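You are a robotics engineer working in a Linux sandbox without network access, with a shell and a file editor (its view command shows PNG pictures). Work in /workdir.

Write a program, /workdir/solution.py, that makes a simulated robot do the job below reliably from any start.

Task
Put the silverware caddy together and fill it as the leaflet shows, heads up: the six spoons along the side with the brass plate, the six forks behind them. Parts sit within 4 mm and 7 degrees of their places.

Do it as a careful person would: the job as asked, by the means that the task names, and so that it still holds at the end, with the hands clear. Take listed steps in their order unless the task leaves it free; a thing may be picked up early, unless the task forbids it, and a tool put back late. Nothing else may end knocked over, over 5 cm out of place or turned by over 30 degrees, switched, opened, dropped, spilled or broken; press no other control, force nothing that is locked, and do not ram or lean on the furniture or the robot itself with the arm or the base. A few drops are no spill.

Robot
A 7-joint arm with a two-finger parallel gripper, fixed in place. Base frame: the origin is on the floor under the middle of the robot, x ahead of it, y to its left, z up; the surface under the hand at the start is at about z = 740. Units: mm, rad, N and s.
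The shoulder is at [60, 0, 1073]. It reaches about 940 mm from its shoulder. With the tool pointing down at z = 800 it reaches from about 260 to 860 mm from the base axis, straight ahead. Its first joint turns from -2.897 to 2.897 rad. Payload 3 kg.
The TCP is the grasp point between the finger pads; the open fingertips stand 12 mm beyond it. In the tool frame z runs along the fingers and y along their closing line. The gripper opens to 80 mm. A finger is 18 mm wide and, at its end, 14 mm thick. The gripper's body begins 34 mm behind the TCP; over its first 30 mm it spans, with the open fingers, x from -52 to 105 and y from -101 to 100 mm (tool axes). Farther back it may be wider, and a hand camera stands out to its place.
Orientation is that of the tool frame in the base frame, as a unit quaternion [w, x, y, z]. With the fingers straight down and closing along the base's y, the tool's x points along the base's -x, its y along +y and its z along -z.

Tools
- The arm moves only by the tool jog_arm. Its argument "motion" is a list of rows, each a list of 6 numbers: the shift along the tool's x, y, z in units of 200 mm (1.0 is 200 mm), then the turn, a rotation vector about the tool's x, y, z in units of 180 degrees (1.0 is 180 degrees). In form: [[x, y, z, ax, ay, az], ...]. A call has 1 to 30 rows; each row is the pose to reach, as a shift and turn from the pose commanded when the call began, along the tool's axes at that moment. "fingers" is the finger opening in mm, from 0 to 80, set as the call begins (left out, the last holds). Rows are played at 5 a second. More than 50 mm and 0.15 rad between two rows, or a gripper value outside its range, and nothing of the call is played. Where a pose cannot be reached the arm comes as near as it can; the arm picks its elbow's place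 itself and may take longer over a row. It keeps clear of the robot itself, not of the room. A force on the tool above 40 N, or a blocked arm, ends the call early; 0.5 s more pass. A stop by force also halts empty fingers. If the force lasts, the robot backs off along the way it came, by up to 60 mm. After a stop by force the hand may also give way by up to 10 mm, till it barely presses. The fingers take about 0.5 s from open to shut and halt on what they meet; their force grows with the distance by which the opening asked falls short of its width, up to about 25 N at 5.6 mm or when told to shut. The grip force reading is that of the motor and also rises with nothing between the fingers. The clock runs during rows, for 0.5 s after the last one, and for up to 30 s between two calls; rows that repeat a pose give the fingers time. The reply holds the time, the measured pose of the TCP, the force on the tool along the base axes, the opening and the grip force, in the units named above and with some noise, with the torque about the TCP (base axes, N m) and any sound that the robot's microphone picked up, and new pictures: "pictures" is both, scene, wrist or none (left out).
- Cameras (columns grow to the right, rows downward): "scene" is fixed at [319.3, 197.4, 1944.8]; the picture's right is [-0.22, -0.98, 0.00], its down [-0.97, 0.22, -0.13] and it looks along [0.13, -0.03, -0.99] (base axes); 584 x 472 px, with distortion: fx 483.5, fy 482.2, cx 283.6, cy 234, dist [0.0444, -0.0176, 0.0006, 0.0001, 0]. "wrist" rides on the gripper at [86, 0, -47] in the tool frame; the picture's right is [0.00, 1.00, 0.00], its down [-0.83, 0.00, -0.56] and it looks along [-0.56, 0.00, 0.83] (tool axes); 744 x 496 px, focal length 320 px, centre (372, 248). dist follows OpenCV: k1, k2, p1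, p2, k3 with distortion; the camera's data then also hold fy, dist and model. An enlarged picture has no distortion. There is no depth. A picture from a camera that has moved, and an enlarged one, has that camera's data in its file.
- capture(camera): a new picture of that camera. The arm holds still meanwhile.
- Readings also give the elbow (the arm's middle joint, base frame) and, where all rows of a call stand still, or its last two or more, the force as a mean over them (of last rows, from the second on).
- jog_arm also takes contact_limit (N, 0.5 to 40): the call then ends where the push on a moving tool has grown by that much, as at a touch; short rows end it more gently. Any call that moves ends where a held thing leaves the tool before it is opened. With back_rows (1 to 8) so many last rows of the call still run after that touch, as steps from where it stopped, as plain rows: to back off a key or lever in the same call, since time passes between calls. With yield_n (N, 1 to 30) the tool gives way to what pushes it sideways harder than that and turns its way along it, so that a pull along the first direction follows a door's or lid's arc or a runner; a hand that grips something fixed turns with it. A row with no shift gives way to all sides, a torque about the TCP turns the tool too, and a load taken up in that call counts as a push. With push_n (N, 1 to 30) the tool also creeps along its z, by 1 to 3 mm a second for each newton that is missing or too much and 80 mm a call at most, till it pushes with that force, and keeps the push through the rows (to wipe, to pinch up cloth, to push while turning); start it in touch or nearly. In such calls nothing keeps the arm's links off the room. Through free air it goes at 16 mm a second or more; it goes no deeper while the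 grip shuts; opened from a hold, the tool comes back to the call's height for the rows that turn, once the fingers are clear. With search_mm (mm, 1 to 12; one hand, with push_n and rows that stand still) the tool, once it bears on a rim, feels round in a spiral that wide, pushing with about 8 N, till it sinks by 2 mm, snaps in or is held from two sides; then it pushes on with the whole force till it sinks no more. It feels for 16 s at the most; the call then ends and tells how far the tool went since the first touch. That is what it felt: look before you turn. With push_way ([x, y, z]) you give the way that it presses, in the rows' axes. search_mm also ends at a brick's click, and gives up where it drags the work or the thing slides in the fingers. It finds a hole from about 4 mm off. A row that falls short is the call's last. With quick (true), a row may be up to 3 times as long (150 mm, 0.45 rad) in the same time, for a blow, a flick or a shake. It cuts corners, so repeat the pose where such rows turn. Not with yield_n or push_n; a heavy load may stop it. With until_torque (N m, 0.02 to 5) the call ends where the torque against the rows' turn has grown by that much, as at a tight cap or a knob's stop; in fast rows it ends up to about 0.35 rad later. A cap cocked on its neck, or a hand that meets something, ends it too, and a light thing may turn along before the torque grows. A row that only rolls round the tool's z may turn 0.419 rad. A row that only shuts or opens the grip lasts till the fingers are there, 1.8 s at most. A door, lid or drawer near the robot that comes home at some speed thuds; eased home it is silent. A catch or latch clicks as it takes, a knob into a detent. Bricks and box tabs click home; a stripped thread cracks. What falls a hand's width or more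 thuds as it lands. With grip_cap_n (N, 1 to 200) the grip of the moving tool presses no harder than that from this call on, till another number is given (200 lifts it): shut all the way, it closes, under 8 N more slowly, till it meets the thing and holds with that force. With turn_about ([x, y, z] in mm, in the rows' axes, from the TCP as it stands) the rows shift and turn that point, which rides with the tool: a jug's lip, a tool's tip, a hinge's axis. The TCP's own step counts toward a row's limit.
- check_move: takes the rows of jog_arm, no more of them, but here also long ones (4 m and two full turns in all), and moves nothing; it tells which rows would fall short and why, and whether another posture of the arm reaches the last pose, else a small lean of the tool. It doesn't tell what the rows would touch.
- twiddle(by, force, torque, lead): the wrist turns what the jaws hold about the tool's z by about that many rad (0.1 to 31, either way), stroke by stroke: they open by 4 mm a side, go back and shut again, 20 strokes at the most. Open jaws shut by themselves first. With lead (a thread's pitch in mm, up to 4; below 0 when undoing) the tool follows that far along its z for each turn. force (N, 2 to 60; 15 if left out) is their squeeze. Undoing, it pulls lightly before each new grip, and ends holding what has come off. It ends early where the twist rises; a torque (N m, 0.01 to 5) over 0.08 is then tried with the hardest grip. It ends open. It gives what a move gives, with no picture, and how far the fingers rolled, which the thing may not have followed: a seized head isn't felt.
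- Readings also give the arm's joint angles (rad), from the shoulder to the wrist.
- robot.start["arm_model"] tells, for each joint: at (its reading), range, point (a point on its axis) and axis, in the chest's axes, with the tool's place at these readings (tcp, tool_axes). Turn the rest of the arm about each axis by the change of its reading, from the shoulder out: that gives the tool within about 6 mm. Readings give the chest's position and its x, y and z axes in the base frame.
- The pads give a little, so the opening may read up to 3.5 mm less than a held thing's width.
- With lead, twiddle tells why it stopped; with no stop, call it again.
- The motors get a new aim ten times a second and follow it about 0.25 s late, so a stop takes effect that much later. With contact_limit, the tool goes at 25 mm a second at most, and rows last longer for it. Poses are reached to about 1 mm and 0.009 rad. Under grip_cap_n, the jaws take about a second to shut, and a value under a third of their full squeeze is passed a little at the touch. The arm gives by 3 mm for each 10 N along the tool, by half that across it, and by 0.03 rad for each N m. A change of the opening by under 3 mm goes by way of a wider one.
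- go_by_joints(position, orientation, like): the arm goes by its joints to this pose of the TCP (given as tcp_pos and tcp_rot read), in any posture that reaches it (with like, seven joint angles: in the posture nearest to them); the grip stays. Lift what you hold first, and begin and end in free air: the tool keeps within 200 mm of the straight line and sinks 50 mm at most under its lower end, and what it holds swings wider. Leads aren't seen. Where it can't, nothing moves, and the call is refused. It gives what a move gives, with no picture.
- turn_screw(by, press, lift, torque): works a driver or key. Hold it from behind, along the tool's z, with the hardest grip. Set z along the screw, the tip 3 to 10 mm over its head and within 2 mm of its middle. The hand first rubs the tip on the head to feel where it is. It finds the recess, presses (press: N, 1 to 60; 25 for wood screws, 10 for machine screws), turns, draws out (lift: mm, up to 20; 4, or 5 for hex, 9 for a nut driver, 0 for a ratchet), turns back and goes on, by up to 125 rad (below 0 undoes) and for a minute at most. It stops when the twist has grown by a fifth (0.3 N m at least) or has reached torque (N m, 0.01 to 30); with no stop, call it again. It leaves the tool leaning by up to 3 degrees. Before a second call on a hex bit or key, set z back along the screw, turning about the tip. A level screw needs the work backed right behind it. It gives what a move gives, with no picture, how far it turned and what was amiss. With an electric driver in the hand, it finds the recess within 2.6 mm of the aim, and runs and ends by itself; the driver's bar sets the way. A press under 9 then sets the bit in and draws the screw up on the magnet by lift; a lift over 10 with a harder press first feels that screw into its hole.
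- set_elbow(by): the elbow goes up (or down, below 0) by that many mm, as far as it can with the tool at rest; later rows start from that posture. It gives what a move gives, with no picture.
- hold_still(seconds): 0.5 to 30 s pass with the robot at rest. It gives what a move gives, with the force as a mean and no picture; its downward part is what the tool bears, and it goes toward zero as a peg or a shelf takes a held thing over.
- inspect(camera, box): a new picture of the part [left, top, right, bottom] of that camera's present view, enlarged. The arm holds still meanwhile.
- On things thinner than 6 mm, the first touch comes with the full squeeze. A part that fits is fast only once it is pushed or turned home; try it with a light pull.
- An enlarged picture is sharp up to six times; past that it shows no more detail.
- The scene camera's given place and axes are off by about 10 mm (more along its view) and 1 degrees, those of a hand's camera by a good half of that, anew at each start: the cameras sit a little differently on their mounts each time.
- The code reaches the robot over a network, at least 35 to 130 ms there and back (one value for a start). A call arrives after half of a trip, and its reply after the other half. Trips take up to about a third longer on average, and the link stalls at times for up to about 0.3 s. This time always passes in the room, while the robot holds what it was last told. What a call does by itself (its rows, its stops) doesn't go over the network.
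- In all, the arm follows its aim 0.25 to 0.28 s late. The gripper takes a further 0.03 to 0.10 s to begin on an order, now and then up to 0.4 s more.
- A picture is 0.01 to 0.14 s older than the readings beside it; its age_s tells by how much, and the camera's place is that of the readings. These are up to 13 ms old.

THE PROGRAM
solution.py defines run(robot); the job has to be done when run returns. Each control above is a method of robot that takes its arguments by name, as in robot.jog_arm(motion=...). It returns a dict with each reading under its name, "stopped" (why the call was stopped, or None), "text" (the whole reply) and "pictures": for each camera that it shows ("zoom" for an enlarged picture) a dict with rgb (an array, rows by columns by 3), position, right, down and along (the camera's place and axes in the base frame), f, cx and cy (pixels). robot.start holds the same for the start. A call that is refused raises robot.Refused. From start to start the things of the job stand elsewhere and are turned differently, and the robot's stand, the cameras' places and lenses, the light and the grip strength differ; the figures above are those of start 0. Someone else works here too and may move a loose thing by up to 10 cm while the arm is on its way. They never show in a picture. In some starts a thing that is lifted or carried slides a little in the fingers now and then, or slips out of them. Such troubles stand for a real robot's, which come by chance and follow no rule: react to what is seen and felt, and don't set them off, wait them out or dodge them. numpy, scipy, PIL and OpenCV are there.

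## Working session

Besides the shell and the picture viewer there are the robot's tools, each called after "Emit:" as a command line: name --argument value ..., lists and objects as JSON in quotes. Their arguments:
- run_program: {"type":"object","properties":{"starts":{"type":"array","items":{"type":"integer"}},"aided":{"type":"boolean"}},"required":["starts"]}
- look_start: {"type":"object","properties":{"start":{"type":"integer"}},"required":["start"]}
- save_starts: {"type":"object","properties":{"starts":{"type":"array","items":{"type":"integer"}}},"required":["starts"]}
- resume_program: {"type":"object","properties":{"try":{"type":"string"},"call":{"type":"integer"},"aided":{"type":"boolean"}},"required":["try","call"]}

Start 0 reads:
time: 0.0
tcp_pos: [407.2, -34.9, 1048.2]
tcp_rot: [0.0, 0.001, 1.0, 0.0]
contact_force: [-0.1, 0.5, -0.2]
torque: [0.0, 0.02, 0.03]
width: 80.3
grip_force: 0.0
joint angles: [-0.079, -0.604, -0.021, 2.71, -0.014, 1.035, -0.089]
elbow: [-49.3, 7.4, 1381.2]
chest position: [-0.1, 0.1, 1073.2]
chest axes: [[1.0, -0.0004, 0.0], [0.0004, 1.0, 0.0], [0.0, 0.0, 1.0]]
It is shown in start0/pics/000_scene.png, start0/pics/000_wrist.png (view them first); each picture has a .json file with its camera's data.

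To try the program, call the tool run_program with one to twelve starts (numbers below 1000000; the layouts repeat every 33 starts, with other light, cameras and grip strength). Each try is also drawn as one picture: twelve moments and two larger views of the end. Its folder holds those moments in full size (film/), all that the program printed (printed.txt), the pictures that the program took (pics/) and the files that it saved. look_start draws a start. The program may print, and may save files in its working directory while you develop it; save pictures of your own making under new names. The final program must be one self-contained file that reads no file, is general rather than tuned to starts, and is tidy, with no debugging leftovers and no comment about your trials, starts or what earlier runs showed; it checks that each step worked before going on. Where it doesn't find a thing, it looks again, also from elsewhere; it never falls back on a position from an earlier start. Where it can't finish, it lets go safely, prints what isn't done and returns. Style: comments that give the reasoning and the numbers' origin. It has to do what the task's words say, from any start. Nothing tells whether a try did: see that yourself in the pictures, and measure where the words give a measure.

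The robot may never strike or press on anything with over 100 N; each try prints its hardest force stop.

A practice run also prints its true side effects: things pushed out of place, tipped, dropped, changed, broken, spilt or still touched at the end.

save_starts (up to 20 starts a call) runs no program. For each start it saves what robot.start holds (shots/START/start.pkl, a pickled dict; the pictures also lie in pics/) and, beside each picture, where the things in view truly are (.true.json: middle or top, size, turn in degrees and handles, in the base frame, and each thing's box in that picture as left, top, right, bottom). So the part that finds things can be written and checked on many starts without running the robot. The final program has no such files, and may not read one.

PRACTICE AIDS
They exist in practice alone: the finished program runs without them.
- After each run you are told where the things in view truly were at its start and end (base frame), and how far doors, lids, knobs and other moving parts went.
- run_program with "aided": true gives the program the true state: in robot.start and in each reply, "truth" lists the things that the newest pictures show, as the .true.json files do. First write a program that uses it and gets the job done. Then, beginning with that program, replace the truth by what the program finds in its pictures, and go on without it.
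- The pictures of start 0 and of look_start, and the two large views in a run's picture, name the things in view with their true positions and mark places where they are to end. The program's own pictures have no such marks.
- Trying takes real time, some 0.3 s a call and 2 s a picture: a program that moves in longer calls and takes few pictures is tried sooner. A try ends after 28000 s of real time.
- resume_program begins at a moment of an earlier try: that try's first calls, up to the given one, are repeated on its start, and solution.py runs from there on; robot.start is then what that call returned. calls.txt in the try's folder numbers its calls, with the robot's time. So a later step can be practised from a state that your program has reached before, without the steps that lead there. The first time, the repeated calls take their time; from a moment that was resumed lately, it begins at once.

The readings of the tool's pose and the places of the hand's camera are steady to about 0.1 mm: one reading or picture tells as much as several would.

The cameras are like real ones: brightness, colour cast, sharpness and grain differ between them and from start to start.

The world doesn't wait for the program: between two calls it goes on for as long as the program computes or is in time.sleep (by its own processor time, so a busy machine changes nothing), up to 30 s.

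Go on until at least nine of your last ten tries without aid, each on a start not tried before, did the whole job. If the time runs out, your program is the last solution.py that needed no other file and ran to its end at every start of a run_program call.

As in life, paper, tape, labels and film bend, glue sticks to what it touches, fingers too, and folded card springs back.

```bash
cd /workdir && ls -laR . | head -50 && cat start0/pics/*.json; nproc; free -g; python3 -c "import cv2, scipy, numpy; print(cv2.__version__, scipy.__version__, numpy.__version__)"; pip list 2>/dev/null
```

```text
.:
total 16
drwxr-xr-x  4 agent agent 4096 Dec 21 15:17 .
drwxr-xr-x 22 root  root  4096 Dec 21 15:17 ..
drwxr-xr-x  2 agent agent 4096 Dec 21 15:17 pics
drwxr-xr-x  3 agent agent 4096 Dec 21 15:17 start0

./pics:
total 8
drwxr-xr-x 2 agent agent 4096 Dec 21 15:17 .
drwxr-xr-x 4 agent agent 4096 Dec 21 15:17 ..

./start0:
total 12
drwxr-xr-x 3 agent agent 4096 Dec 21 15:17 .
drwxr-xr-x 4 agent agent 4096 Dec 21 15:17 ..
drwxr-xr-x 2 agent agent 4096 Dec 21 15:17 pics

./start0/pics:
total 832
drwxr-xr-x 2 agent agent   4096 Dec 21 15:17 .
drwxr-xr-x 3 agent agent   4096 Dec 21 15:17 ..
-rw-r--r-- 1 agent agent    271 Jan  1  1970 000_scene.json
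-rw-r--r-- 1 agent agent 370269 Jan  1  1970 000_scene.png
-rw-r--r-- 1 agent agent    193 Jan  1  1970 000_wrist.json
-rw-r--r-- 1 agent agent 462494 Jan  1  1970 000_wrist.png
{"position": [319.3, 197.4, 1944.8], "right": [-0.22, -0.9755, 0.0], "down": [-0.9667, 0.218, -0.1337], "along": [0.1304, -0.0294, -0.991], "f": 483.5, "cx": 283.6, "cy": 234.0, "fy": 482.2, "dist": [0.0444, -0.0176, 0.0006, 0.0001, 0], "model": "radial", "age_s": 0.134}{"position": [321.3, -35.6, 1096.5], "right": [0.0001, 1.0, 0.0007], "down": [0.8267, -0.0005, 0.5626], "along": [0.5626, 0.0005, -0.8267], "f": 320.4, "cx": 372.0, "cy": 248.0, "age_s": 0.125}2
               total        used        free      shared  buff/cache   available
Mem:               3           0           3           0           0           3
Swap:              0           0           0
4.12.0 1.16.1 2.3.5
```

View /workdir/start0/pics/000_scene.png

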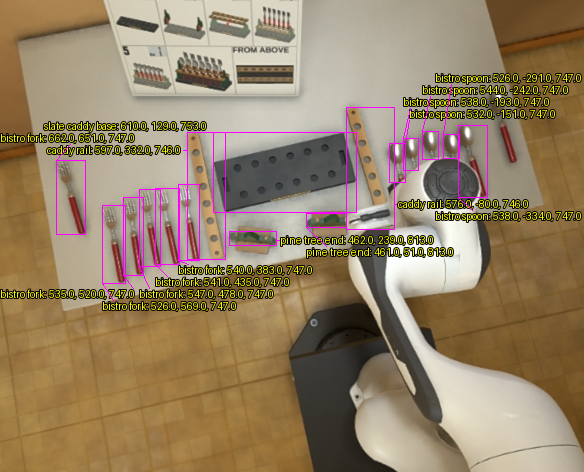

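View /workdir/start0/pics/000_wrist.png

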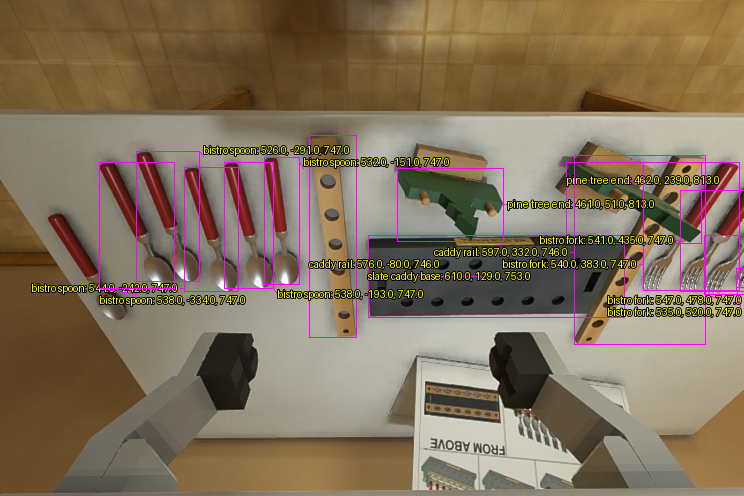

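Emit:
save_starts --starts '[0,1,2,3,4,5,6,7,8,9,10,11]'

```text
shots/0: start.pkl, pics/000_scene.true.json, pics/000_wrist.true.json
shots/1: start.pkl, pics/000_scene.true.json, pics/000_wrist.true.json
shots/2: start.pkl, pics/000_scene.true.json, pics/000_wrist.true.json
shots/3: start.pkl, pics/000_scene.true.json, pics/000_wrist.true.json
shots/4: start.pkl, pics/000_scene.true.json, pics/000_wrist.true.json
shots/5: start.pkl, pics/000_scene.true.json, pics/000_wrist.true.json
shots/6: start.pkl, pics/000_scene.true.json, pics/000_wrist.true.json
shots/7: start.pkl, pics/000_scene.true.json, pics/000_wrist.true.json
shots/8: start.pkl, pics/000_scene.true.json, pics/000_wrist.true.json
shots/9: start.pkl, pics/000_scene.true.json, pics/000_wrist.true.json
shots/10: start.pkl, pics/000_scene.true.json, pics/000_wrist.true.json
shots/11: start.pkl, pics/000_scene.true.json, pics/000_wrist.true.json
```

Emit:
look_start --start 1

```text
time: 0.0
tcp_pos: [418.9, 324.5, 1006.1]
tcp_rot: [0.0, 0.0, 1.0, 0.0]
contact_force: [-0.3, 0.2, -0.4]
torque: [0.0, 0.01, -0.01]
width: 79.6
grip_force: 0.0
joint angles: [0.735, -0.108, 0.0, 2.374, 0.0, 0.874, 0.735]
elbow: [99.6, 34.8, 1395.6]
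chest position: [0.2, -0.1, 1073.1]
chest axes: [[1.0, 0.0002, 0.0], [-0.0002, 1.0, 0.0], [0.0, 0.0, 1.0]]
pictures: runs/002_start1/pics/000_scene.png, runs/002_start1/pics/000_wrist.png
```

```bash
cd /workdir && python3 -c "
import pickle,json
d=pickle.load(open('shots/0/start.pkl','rb'))
for k,v in d.items():
    if k!='pictures': print(k, v)
for c,p in d['pictures'].items():
    print(c,{k:(v if k!='rgb' else v.shape) for k,v in p.items()})
"; cat shots/0/pics/000_scene.true.json; ls -R shots/0 runs
```

```text
stopped None
text time: 0.0
tcp_pos: [407.2, -34.9, 1048.2]
tcp_rot: [0.0, 0.001, 1.0, 0.0]
contact_force: [-0.1, 0.5, -0.2]
torque: [0.0, 0.02, 0.03]
width: 80.3
grip_force: 0.0
joint angles: [-0.079, -0.604, -0.021, 2.71, -0.014, 1.035, -0.089]
elbow: [-49.3, 7.4, 1381.2]
chest position: [-0.1, 0.1, 1073.2]
chest axes: [[1.0, -0.0004, 0.0], [0.0004, 1.0, 0.0], [0.0, 0.0, 1.0]]
time 0.0
tcp_pos [407.2, -34.9, 1048.2]
tcp_rot [0.0, 0.001, 1.0, 0.0]
contact_force [-0.1, 0.5, -0.2]
torque [0.0, 0.02, 0.03]
width 80.3
grip_force 0.0
joint angles [-0.079, -0.604, -0.021, 2.71, -0.014, 1.035, -0.089]
elbow [-49.3, 7.4, 1381.2]
chest position [-0.1, 0.1, 1073.2]
chest axes [[1.0, -0.0004, 0.0], [0.0004, 1.0, 0.0], [0.0, 0.0, 1.0]]
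arm_model {'at': [-0.07924, -0.60336, -0.02042, 2.70962, -0.01326, 1.0355, -0.08866], 'range': [[-2.86234, 2.86234], [-1.72788, 1.72788], [-2.86234, 2.86234], [0.10472, 3.03687], [-2.86234, 2.86234], [-0.57596, 3.12414], [-3.64774, 2.07694]], 'point': [[60.0, 0.0, 0.0], [60.0, 0.0, 0.0], [-118.8, 14.2, 260.2], [-51.2, 7.2, 307.0], [319.6, -27.1, 182.0], [319.6, -27.1, 182.0], [407.2, -35.0, 75.0]], 'axis': [[0.0, 0.0, 1.0], [0.0792, 0.9969, 0.0], [-0.5657, 0.045, 0.8234], [0.0959, 0.9953, 0.0116], [0.8566, -0.0766, -0.5102], [0.0892, 0.996, 0.0001], [-0.0001, 0.0001, -1.0]], 'slides': [False, False, False, False, False, False, False], 'tcp': [407.2, -34.9, -25.0], 'tool_axes': [[-1.0, 0.0006, 0.0001], [0.0006, 1.0, 0.0001], [-0.0001, 0.0001, -1.0]]}
scene {'position': array([ 319.3,  197.4, 1944.8]), 'right': array([-0.22  , -0.9755,  0.    ]), 'down': array([-0.9667,  0.218 , -0.1337]), 'along': array([ 0.1304, -0.0294, -0.991 ]), 'f': 483.5, 'cx': 283.6, 'cy': 234.0, 'fy': 482.2, 'dist': array([ 0.0444, -0.0176,  0.0006,  0.0001,  0.    ]), 'model': 'radial', 'age_s': 0.134, 'rgb': (472, 584, 3)}
wrist {'position': array([ 321.3,  -35.6, 1096.5]), 'right': array([1.e-04, 1.e+00, 7.e-04]), 'down': array([ 8.267e-01, -5.000e-04,  5.626e-01]), 'along': array([ 5.626e-01,  5.000e-04, -8.267e-01]), 'f': 320.4, 'cx': 372.0, 'cy': 248.0, 'age_s': 0.125, 'rgb': (496, 744, 3)}
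{"time_s": 0.0, "things": [{"name": "slate caddy base", "centre": [610.0, 129.0, 753.0], "size": [330.0, 124.0, 26.0], "yaw": -89.0, "tilt": 0, "foot_top_z": [740.0, 766.0], "box": [213, 132, 356, 212]}, {"name": "pine tree end", "centre": [462.0, 239.0, 813.0], "size": [112.0, 12.0, 136.0], "yaw": -109.0, "tilt": 0, "foot_top_z": [745.0, 881.0], "box": [229, 231, 276, 245]}, {"name": "pine tree end", "centre": [461.0, 51.0, 813.0], "size": [112.0, 12.0, 136.0], "yaw": -100.0, "tilt": 0, "foot_top_z": [745.0, 881.0], "box": [306, 213, 346, 227]}, {"name": "caddy rail", "centre": [597.0, 332.0, 746.0], "size": [320.0, 30.0, 12.0], "yaw": 0.0, "tilt": 0, "foot_top_z": [740.0, 752.0], "box": [187, 132, 225, 259]}, {"name": "caddy rail", "centre": [576.0, -80.0, 746.0], "size": [320.0, 30.0, 12.0], "yaw": 2.0, "tilt": 0, "foot_top_z": [740.0, 752.0], "box": [346, 107, 394, 229]}, {"name": "bistro fork", "centre": [540.0, 383.0, 747.0], "size": [24.0, 15.0, 190.0], "yaw": -91.0, "tilt": 90, "foot_top_z": [740.0, 755.0], "box": [178, 184, 199, 260]}, {"name": "bistro fork", "centre": [541.0, 435.0, 747.0], "size": [24.0, 15.0, 190.0], "yaw": -89.0, "tilt": 90, "foot_top_z": [740.0, 755.0], "box": [155, 188, 179, 264]}, {"name": "bistro fork", "centre": [547.0, 478.0, 747.0], "size": [24.0, 15.0, 190.0], "yaw": -90.0, "tilt": 90, "foot_top_z": [740.0, 755.0], "box": [139, 189, 160, 266]}, {"name": "bistro fork", "centre": [535.0, 520.0, 747.0], "size": [24.0, 15.0, 190.0], "yaw": -92.0, "tilt": 90, "foot_top_z": [740.0, 755.0], "box": [123, 197, 143, 275]}, {"name": "bistro fork", "centre": [526.0, 569.0, 747.0], "size": [24.0, 15.0, 190.0], "yaw": -89.0, "tilt": 90, "foot_top_z": [740.0, 755.0], "box": [102, 205, 125, 283]}, {"name": "bistro fork", "centre": [662.0, 651.0, 747.0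], "size": [24.0, 15.0, 190.0], "yaw": -84.0, "tilt": 90, "foot_top_z": [740.0, 755.0], "box": [56, 160, 85, 234]}, {"name": "bistro spoon", "centre": [532.0, -151.0, 747.0], "size": [35.0, 15.0, 185.0], "yaw": -92.0, "tilt": 90, "foot_top_z": [740.0, 755.0], "box": [389, 143, 405, 182]}, {"name": "bistro spoon", "centre": [538.0, -193.0, 747.0], "size": [35.0, 15.0, 185.0], "yaw": -89.0, "tilt": 90, "foot_top_z": [740.0, 755.0], "box": [403, 138, 418, 170]}, {"name": "bistro spoon", "centre": [544.0, -242.0, 747.0], "size": [35.0, 15.0, 185.0], "yaw": -90.0, "tilt": 90, "foot_top_z": [740.0, 755.0], "box": [422, 131, 438, 159]}, {"name": "bistro spoon", "centre": [526.0, -291.0, 747.0], "size": [35.0, 15.0, 185.0], "yaw": -90.0, "tilt": 90, "foot_top_z": [740.0, 755.0], "box": [443, 134, 459, 158]}, {"name": "bistro spoon", "centre": [538.0, -334.0, 747.0], "size": [35.0, 15.0, 185.0], "yaw": -89.0, "tilt": 90, "foot_top_z": [740.0, 755.0], "box": [458, 125, 487, 197]}]}runs:
002_start1

runs/002_start1:
pics

runs/002_start1/pics:
000_scene.json
000_scene.png
000_wrist.json
000_wrist.png

shots/0:
pics
start.pkl

shots/0/pics:
000_scene.json
000_scene.png
000_scene.true.json
000_wrist.json
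000_wrist.png
000_wrist.true.json
```

View /workdir/runs/002_start1/pics/000_scene.png

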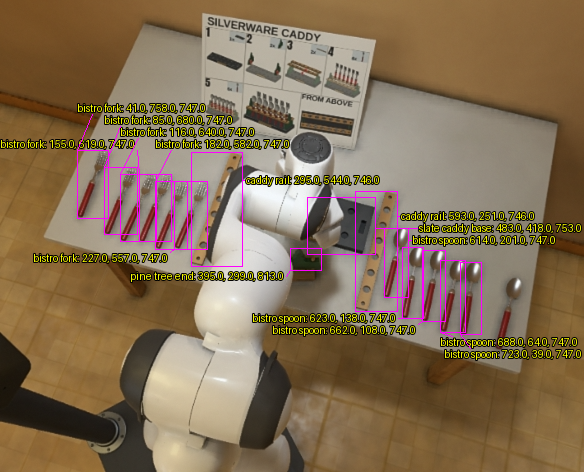

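View /workdir/runs/002_start1/pics/000_wrist.png

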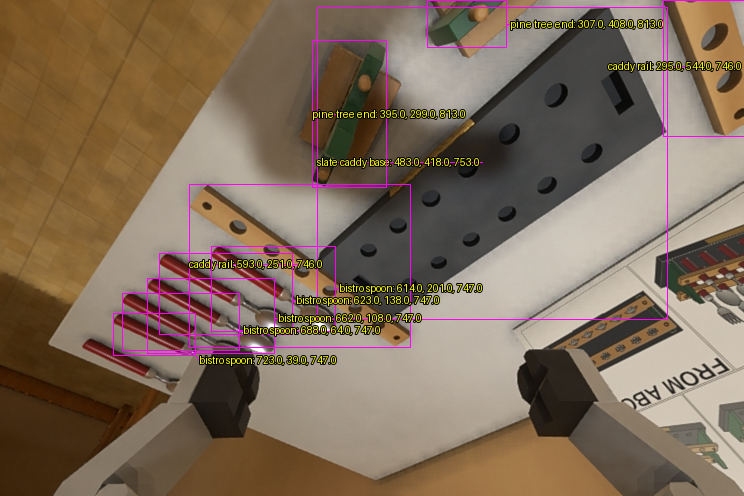

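```bash
cd /workdir && mkdir -p dev && cat > dev/list.py <<'E'
import json,sys,pickle,numpy as np
for s in sys.argv[1:]:
    th={}
    for c in('scene','wrist'):
        for t in json.load(open(f'shots/{s}/pics/000_{c}.true.json'))['things']:
            th[(t['name'],tuple(t['centre']))]=t
    d=pickle.load(open(f'shots/{s}/start.pkl','rb'))
    print('== start',s,'tcp',d['tcp_pos'],d['tcp_rot'],'cam',d['pictures']['scene']['position'], d['pictures']['scene']['f'], d['pictures']['wrist']['f'], d['chest position'])
    b=[t for t in th.values() if 'base' in t['name']]
    if b:
        b=b[0]; a=np.radians(b['yaw']); R=np.array([[np.cos(a),np.sin(a)],[-np.sin(a),np.cos(a)]])
    for k,t in sorted(th.items()):
        rel=R@(np.array(t['centre'][:2])-b['centre'][:2]) if b else [0,0]
        print('  ',t['name'],t['centre'],t['size'],t['yaw'],t['tilt'],t['foot_top_z'],'rel',np.round(rel), 'r',round(np.hypot(t['centre'][0]-60,t['centre'][1])), {k:v for k,v in t.items() if k not in('name','centre','size','yaw','tilt','foot_top_z','box')} or '')
E
python3 dev/list.py 0 1 2 3 4 5
python3 -c "
from PIL import Image
W=Image.new('RGB',(584*3,472*4))
for i in range(12):
    W.paste(Image.open(f'shots/{i}/pics/000_scene.png'),((i%3)*584,(i//3)*472))
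W.save('dev/m.png')
"
```

```text
== start 0 tcp [407.2, -34.9, 1048.2] [0.0, 0.001, 1.0, 0.0] cam [ 319.3  197.4 1944.8] 483.5 320.4 [-0.1, 0.1, 1073.2]
   bistro fork [526.0, 569.0, 747.0] [24.0, 15.0, 190.0] -89.0 90 [740.0, 755.0] rel [-441.  -76.] r 735 
   bistro fork [535.0, 520.0, 747.0] [24.0, 15.0, 190.0] -92.0 90 [740.0, 755.0] rel [-392.  -68.] r 704 
   bistro fork [540.0, 383.0, 747.0] [24.0, 15.0, 190.0] -91.0 90 [740.0, 755.0] rel [-255.  -66.] r 614 
   bistro fork [541.0, 435.0, 747.0] [24.0, 15.0, 190.0] -89.0 90 [740.0, 755.0] rel [-307.  -64.] r 649 
   bistro fork [547.0, 478.0, 747.0] [24.0, 15.0, 190.0] -90.0 90 [740.0, 755.0] rel [-350.  -57.] r 682 
   bistro fork [662.0, 651.0, 747.0] [24.0, 15.0, 190.0] -84.0 90 [740.0, 755.0] rel [-521.   61.] r 887 
   bistro spoon [526.0, -291.0, 747.0] [35.0, 15.0, 185.0] -90.0 90 [740.0, 755.0] rel [418. -91.] r 549 
   bistro spoon [532.0, -151.0, 747.0] [35.0, 15.0, 185.0] -92.0 90 [740.0, 755.0] rel [279. -83.] r 496 
   bistro spoon [538.0, -334.0, 747.0] [35.0, 15.0, 185.0] -89.0 90 [740.0, 755.0] rel [462. -80.] r 583 
   bistro spoon [538.0, -193.0, 747.0] [35.0, 15.0, 185.0] -89.0 90 [740.0, 755.0] rel [321. -78.] r 515 
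   bistro spoon [544.0, -242.0, 747.0] [35.0, 15.0, 185.0] -90.0 90 [740.0, 755.0] rel [370. -72.] r 541 
   caddy rail [576.0, -80.0, 746.0] [320.0, 30.0, 12.0] 2.0 0 [740.0, 752.0] rel [208. -38.] r 522 
   caddy rail [597.0, 332.0, 746.0] [320.0, 30.0, 12.0] 0.0 0 [740.0, 752.0] rel [-203.   -9.] r 631 
   pine tree end [461.0, 51.0, 813.0] [112.0, 12.0, 136.0] -100.0 0 [745.0, 881.0] rel [  75. -150.] r 404 
   pine tree end [462.0, 239.0, 813.0] [112.0, 12.0, 136.0] -109.0 0 [745.0, 881.0] rel [-113. -146.] r 468 
   slate caddy base [610.0, 129.0, 753.0] [330.0, 124.0, 26.0] -89.0 0 [740.0, 766.0] rel [0. 0.] r 565 
== start 1 tcp [418.9, 324.5, 1006.1] [0.0, 0.0, 1.0, 0.0] cam [ 126.8 -110.2 2192.6] 622.1 320.4 [0.2, -0.1, 1073.1]
   bistro fork [41.0, 758.0, 747.0] [24.0, 15.0, 190.0] -41.0 90 [740.0, 755.0] rel [-553.  -72.] r 758 
   bistro fork [85.0, 680.0, 747.0] [24.0, 15.0, 190.0] -43.0 90 [740.0, 755.0] rel [-467.  -96.] r 680 
   bistro fork [116.0, 640.0, 747.0] [24.0, 15.0, 190.0] -46.0 90 [740.0, 755.0] rel [-416. -103.] r 642 
   bistro fork [155.0, 619.0, 747.0] [24.0, 15.0, 190.0] -45.0 90 [740.0, 755.0] rel [-374.  -90.] r 626 
   bistro fork [182.0, 582.0, 747.0] [24.0, 15.0, 190.0] -45.0 90 [740.0, 755.0] rel [-329.  -97.] r 595 
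   bistro fork [227.0, 557.0, 747.0] [24.0, 15.0, 190.0] -47.0 90 [740.0, 755.0] rel [-279.  -83.] r 581 
   bistro spoon [614.0, 201.0, 747.0] [35.0, 15.0, 185.0] -45.0 90 [740.0, 755.0] rel [246. -61.] r 589 
   bistro spoon [623.0, 138.0, 747.0] [35.0, 15.0, 185.0] -43.0 90 [740.0, 755.0] rel [297. -99.] r 580 
   bistro spoon [662.0, 108.0, 747.0] [35.0, 15.0, 185.0] -45.0 90 [740.0, 755.0] rel [346. -93.] r 612 
   bistro spoon [688.0, 64.0, 747.0] [35.0, 15.0, 185.0] -46.0 90 [740.0, 755.0] rel [ 395. -105.] r 631 
   bistro spoon [723.0, 39.0, 747.0] [35.0, 15.0, 185.0] -43.0 90 [740.0, 755.0] rel [438. -98.] r 664 
   caddy rail [295.0, 544.0, 746.0] [320.0, 30.0, 12.0] 45.0 0 [740.0, 752.0] rel [-222.  -44.] r 593 
   caddy rail [593.0, 251.0, 746.0] [320.0, 30.0, 12.0] 45.0 0 [740.0, 752.0] rel [196. -40.] r 589 
   pine tree end [307.0, 408.0, 813.0] [112.0, 12.0, 136.0] -50.0 0 [745.0, 881.0] rel [-117. -132.] r 477 
   pine tree end [395.0, 299.0, 813.0] [112.0, 12.0, 136.0] -28.0 0 [745.0, 881.0] rel [  22. -146.] r 449 
   slate caddy base [483.0, 418.0, 753.0] [330.0, 124.0, 26.0] -45.0 0 [740.0, 766.0] rel [0. 0.] r 595 
== start 2 tcp [-6.6, 405.0, 1042.5] [0.0, 0.0, 1.0, 0.0] cam [ 611.    46.5 1859.8] 394.0 320.4 [0.1, -0.1, 1073.1]
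   bistro fork [99.0, 808.0, 747.0] [24.0, 15.0, 190.0] -40.0 90 [740.0, 755.0] rel [-517. -141.] r 809 
   bistro fork [156.0, 751.0, 747.0] [24.0, 15.0, 190.0] -43.0 90 [740.0, 755.0] rel [-437. -140.] r 757 
   bistro fork [193.0, 719.0, 747.0] [24.0, 15.0, 190.0] -47.0 90 [740.0, 755.0] rel [-388. -135.] r 731 
   bistro fork [225.0, 689.0, 747.0] [24.0, 15.0, 190.0] -45.0 90 [740.0, 755.0] rel [-344. -133.] r 708 
   bistro fork [280.0, 681.0, 747.0] [24.0, 15.0, 190.0] -44.0 90 [740.0, 755.0] rel [-300.  -99.] r 716 
   bistro fork [295.0, 628.0, 747.0] [24.0, 15.0, 190.0] -49.0 90 [740.0, 755.0] rel [-252. -125.] r 671 
   bistro spoon [656.0, 234.0, 747.0] [35.0, 15.0, 185.0] -46.0 90 [740.0, 755.0] rel [ 282. -139.] r 640 
   bistro spoon [694.0, 209.0, 747.0] [35.0, 15.0, 185.0] -43.0 90 [740.0, 755.0] rel [ 327. -129.] r 668 
   bistro spoon [733.0, 179.0, 747.0] [35.0, 15.0, 185.0] -45.0 90 [740.0, 755.0] rel [ 376. -122.] r 696 
   bistro spoon [759.0, 135.0, 747.0] [35.0, 15.0, 185.0] -46.0 90 [740.0, 755.0] rel [ 425. -134.] r 712 
   bistro spoon [793.0, 110.0, 747.0] [35.0, 15.0, 185.0] -43.0 90 [740.0, 755.0] rel [ 467. -127.] r 741 
   caddy rail [353.0, 616.0, 746.0] [320.0, 30.0, 12.0] 45.0 0 [740.0, 752.0] rel [-203.  -92.] r 682 
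   caddy rail [673.0, 344.0, 746.0] [320.0, 30.0, 12.0] 48.0 0 [740.0, 752.0] rel [215. -51.] r 703 
   pine tree end [429.0, 474.0, 813.0] [112.0, 12.0, 136.0] -78.0 0 [745.0, 881.0] rel [ -48. -136.] r 601 
   pine tree end [482.0, 344.0, 813.0] [112.0, 12.0, 136.0] -73.0 0 [745.0, 881.0] rel [  82. -188.] r 544 
   slate caddy base [560.0, 534.0, 753.0] [330.0, 124.0, 26.0] -46.0 0 [740.0, 766.0] rel [0. 0.] r 732 
== start 3 tcp [260.1, 462.9, 1035.3] [0.0, 0.0, 1.0, 0.0] cam [ -12.   411.9 2246.1] 640.9 320.4 [0.1, 0.2, 1072.9]
   bistro fork [26.0, 807.0, 747.0] [24.0, 15.0, 190.0] -26.0 90 [740.0, 755.0] rel [-545.  -90.] r 808 
   bistro fork [115.0, 774.0, 747.0] [24.0, 15.0, 190.0] -45.0 90 [740.0, 755.0] rel [-458.  -53.] r 776 
   bistro fork [116.0, 711.0, 747.0] [24.0, 15.0, 190.0] -46.0 90 [740.0, 755.0] rel [-414.  -99.] r 713 
   bistro fork [155.0, 689.0, 747.0] [24.0, 15.0, 190.0] -45.0 90 [740.0, 755.0] rel [-370.  -88.] r 696 
   bistro fork [181.0, 655.0, 747.0] [24.0, 15.0, 190.0] -43.0 90 [740.0, 755.0] rel [-328.  -95.] r 666 
   bistro fork [236.0, 625.0, 747.0] [24.0, 15.0, 190.0] -44.0 90 [740.0, 755.0] rel [-267.  -80.] r 649 
   bistro spoon [589.0, 235.0, 747.0] [35.0, 15.0, 185.0] -46.0 90 [740.0, 755.0] rel [ 257. -124.] r 579 
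   bistro spoon [623.0, 209.0, 747.0] [35.0, 15.0, 185.0] -43.0 90 [740.0, 755.0] rel [ 299. -120.] r 601 
   bistro spoon [662.0, 179.0, 747.0] [35.0, 15.0, 185.0] -45.0 90 [740.0, 755.0] rel [ 348. -115.] r 628 
   bistro spoon [688.0, 135.0, 747.0] [35.0, 15.0, 185.0] -46.0 90 [740.0, 755.0] rel [ 397. -130.] r 642 
   bistro spoon [723.0, 110.0, 747.0] [35.0, 15.0, 185.0] -43.0 90 [740.0, 755.0] rel [ 440. -124.] r 672 
   caddy rail [308.0, 630.0, 746.0] [320.0, 30.0, 12.0] 45.0 0 [740.0, 752.0] rel [-218.  -27.] r 677 
   caddy rail [602.0, 326.0, 746.0] [320.0, 30.0, 12.0] 44.0 0 [740.0, 752.0] rel [204. -49.] r 632 
   pine tree end [313.0, 489.0, 813.0] [112.0, 12.0, 136.0] -17.0 0 [745.0, 881.0] rel [-118. -127.] r 551 
   pine tree end [470.0, 346.0, 813.0] [112.0, 12.0, 136.0] -35.0 0 [745.0, 881.0] rel [  94. -124.] r 536 
   slate caddy base [486.0, 501.0, 753.0] [330.0, 124.0, 26.0] -43.0 0 [740.0, 766.0] rel [0. 0.] r 658 
== start 4 tcp [485.1, -7.2, 1019.4] [0.0, 0.0, 1.0, 0.0] cam [ 399.7   60.3 1898.5] 432.2 320.4 [0.0, 0.2, 1072.8]
   bistro fork [103.0, 692.0, 747.0] [24.0, 15.0, 190.0] -43.0 90 [740.0, 755.0] rel [-451. -156.] r 693 
   bistro fork [118.0, 811.0, 747.0] [24.0, 15.0, 190.0] -47.0 90 [740.0, 755.0] rel [-525.  -61.] r 813 
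   bistro fork [152.0, 676.0, 747.0] [24.0, 15.0, 190.0] -46.0 90 [740.0, 755.0] rel [-405. -132.] r 682 
   bistro fork [190.0, 654.0, 747.0] [24.0, 15.0, 190.0] -45.0 90 [740.0, 755.0] rel [-363. -121.] r 667 
   bistro fork [216.0, 620.0, 747.0] [24.0, 15.0, 190.0] -43.0 90 [740.0, 755.0] rel [-320. -127.] r 639 
   bistro fork [246.0, 585.0, 747.0] [24.0, 15.0, 190.0] -43.0 90 [740.0, 755.0] rel [-274. -130.] r 614 
   bistro spoon [619.0, 207.0, 747.0] [35.0, 15.0, 185.0] -40.0 90 [740.0, 755.0] rel [ 257. -134.] r 596 
   bistro spoon [658.0, 174.0, 747.0] [35.0, 15.0, 185.0] -43.0 90 [740.0, 755.0] rel [ 308. -129.] r 623 
   bistro spoon [697.0, 143.0, 747.0] [35.0, 15.0, 185.0] -45.0 90 [740.0, 755.0] rel [ 357. -124.] r 653 
   bistro spoon [724.0, 100.0, 747.0] [35.0, 15.0, 185.0] -46.0 90 [740.0, 755.0] rel [ 407. -135.] r 671 
   bistro spoon [758.0, 74.0, 747.0] [35.0, 15.0, 185.0] -43.0 90 [740.0, 755.0] rel [ 449. -129.] r 702 
   caddy rail [329.0, 586.0, 746.0] [320.0, 30.0, 12.0] 45.0 0 [740.0, 752.0] rel [-216.  -71.] r 645 
   caddy rail [635.0, 307.0, 746.0] [320.0, 30.0, 12.0] 46.0 0 [740.0, 752.0] rel [197. -52.] r 652 
   pine tree end [323.0, 457.0, 813.0] [112.0, 12.0, 136.0] -58.0 0 [745.0, 881.0] rel [-129. -166.] r 527 
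   pine tree end [487.0, 289.0, 813.0] [112.0, 12.0, 136.0] -52.0 0 [745.0, 881.0] rel [ 105. -169.] r 516 
   slate caddy base [532.0, 483.0, 753.0] [330.0, 124.0, 26.0] -45.0 0 [740.0, 766.0] rel [0. 0.] r 675 
== start 5 tcp [66.2, 437.7, 1027.8] [0.0, 0.0, 1.0, 0.0] cam [ 287.3  224.7 1908.6] 440.3 320.4 [0.0, -0.1, 1073.2]
   bistro fork [103.0, 792.0, 747.0] [24.0, 15.0, 190.0] -50.0 90 [740.0, 755.0] rel [-498. -175.] r 793 
   bistro fork [156.0, 751.0, 747.0] [24.0, 15.0, 190.0] -43.0 90 [740.0, 755.0] rel [-433. -160.] r 757 
   bistro fork [173.0, 702.0, 747.0] [24.0, 15.0, 190.0] -44.0 90 [740.0, 755.0] rel [-384. -178.] r 711 
   bistro fork [226.0, 689.0, 747.0] [24.0, 15.0, 190.0] -45.0 90 [740.0, 755.0] rel [-341. -145.] r 709 
   bistro fork [251.0, 655.0, 747.0] [24.0, 15.0, 190.0] -43.0 90 [740.0, 755.0] rel [-299. -147.] r 682 
   bistro fork [286.0, 630.0, 747.0] [24.0, 15.0, 190.0] -45.0 90 [740.0, 755.0] rel [-257. -135.] r 669 
   bistro spoon [659.0, 235.0, 747.0] [35.0, 15.0, 185.0] -47.0 90 [740.0, 755.0] rel [284. -94.] r 643 
   bistro spoon [694.0, 209.0, 747.0] [35.0, 15.0, 185.0] -43.0 90 [740.0, 755.0] rel [327. -83.] r 668 
   bistro spoon [733.0, 178.0, 747.0] [35.0, 15.0, 185.0] -45.0 90 [740.0, 755.0] rel [375. -72.] r 696 
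   bistro spoon [759.0, 135.0, 747.0] [35.0, 15.0, 185.0] -47.0 90 [740.0, 755.0] rel [425. -79.] r 712 
   bistro spoon [793.0, 109.0, 747.0] [35.0, 15.0, 185.0] -43.0 90 [740.0, 755.0] rel [467. -69.] r 741 
   caddy rail [352.0, 620.0, 746.0] [320.0, 30.0, 12.0] 45.0 0 [740.0, 752.0] rel [-208.  -90.] r 685 
   caddy rail [667.0, 320.0, 746.0] [320.0, 30.0, 12.0] 46.0 0 [740.0, 752.0] rel [223. -34.] r 686 
   pine tree end [394.0, 492.0, 813.0] [112.0, 12.0, 136.0] -46.0 0 [745.0, 881.0] rel [ -82. -138.] r 595 
   pine tree end [491.0, 366.0, 813.0] [112.0, 12.0, 136.0] -75.0 0 [745.0, 881.0] rel [  77. -142.] r 565 
   slate caddy base [553.0, 515.0, 753.0] [330.0, 124.0, 26.0] -51.0 0 [740.0, 766.0] rel [0. 0.] r 713 
```

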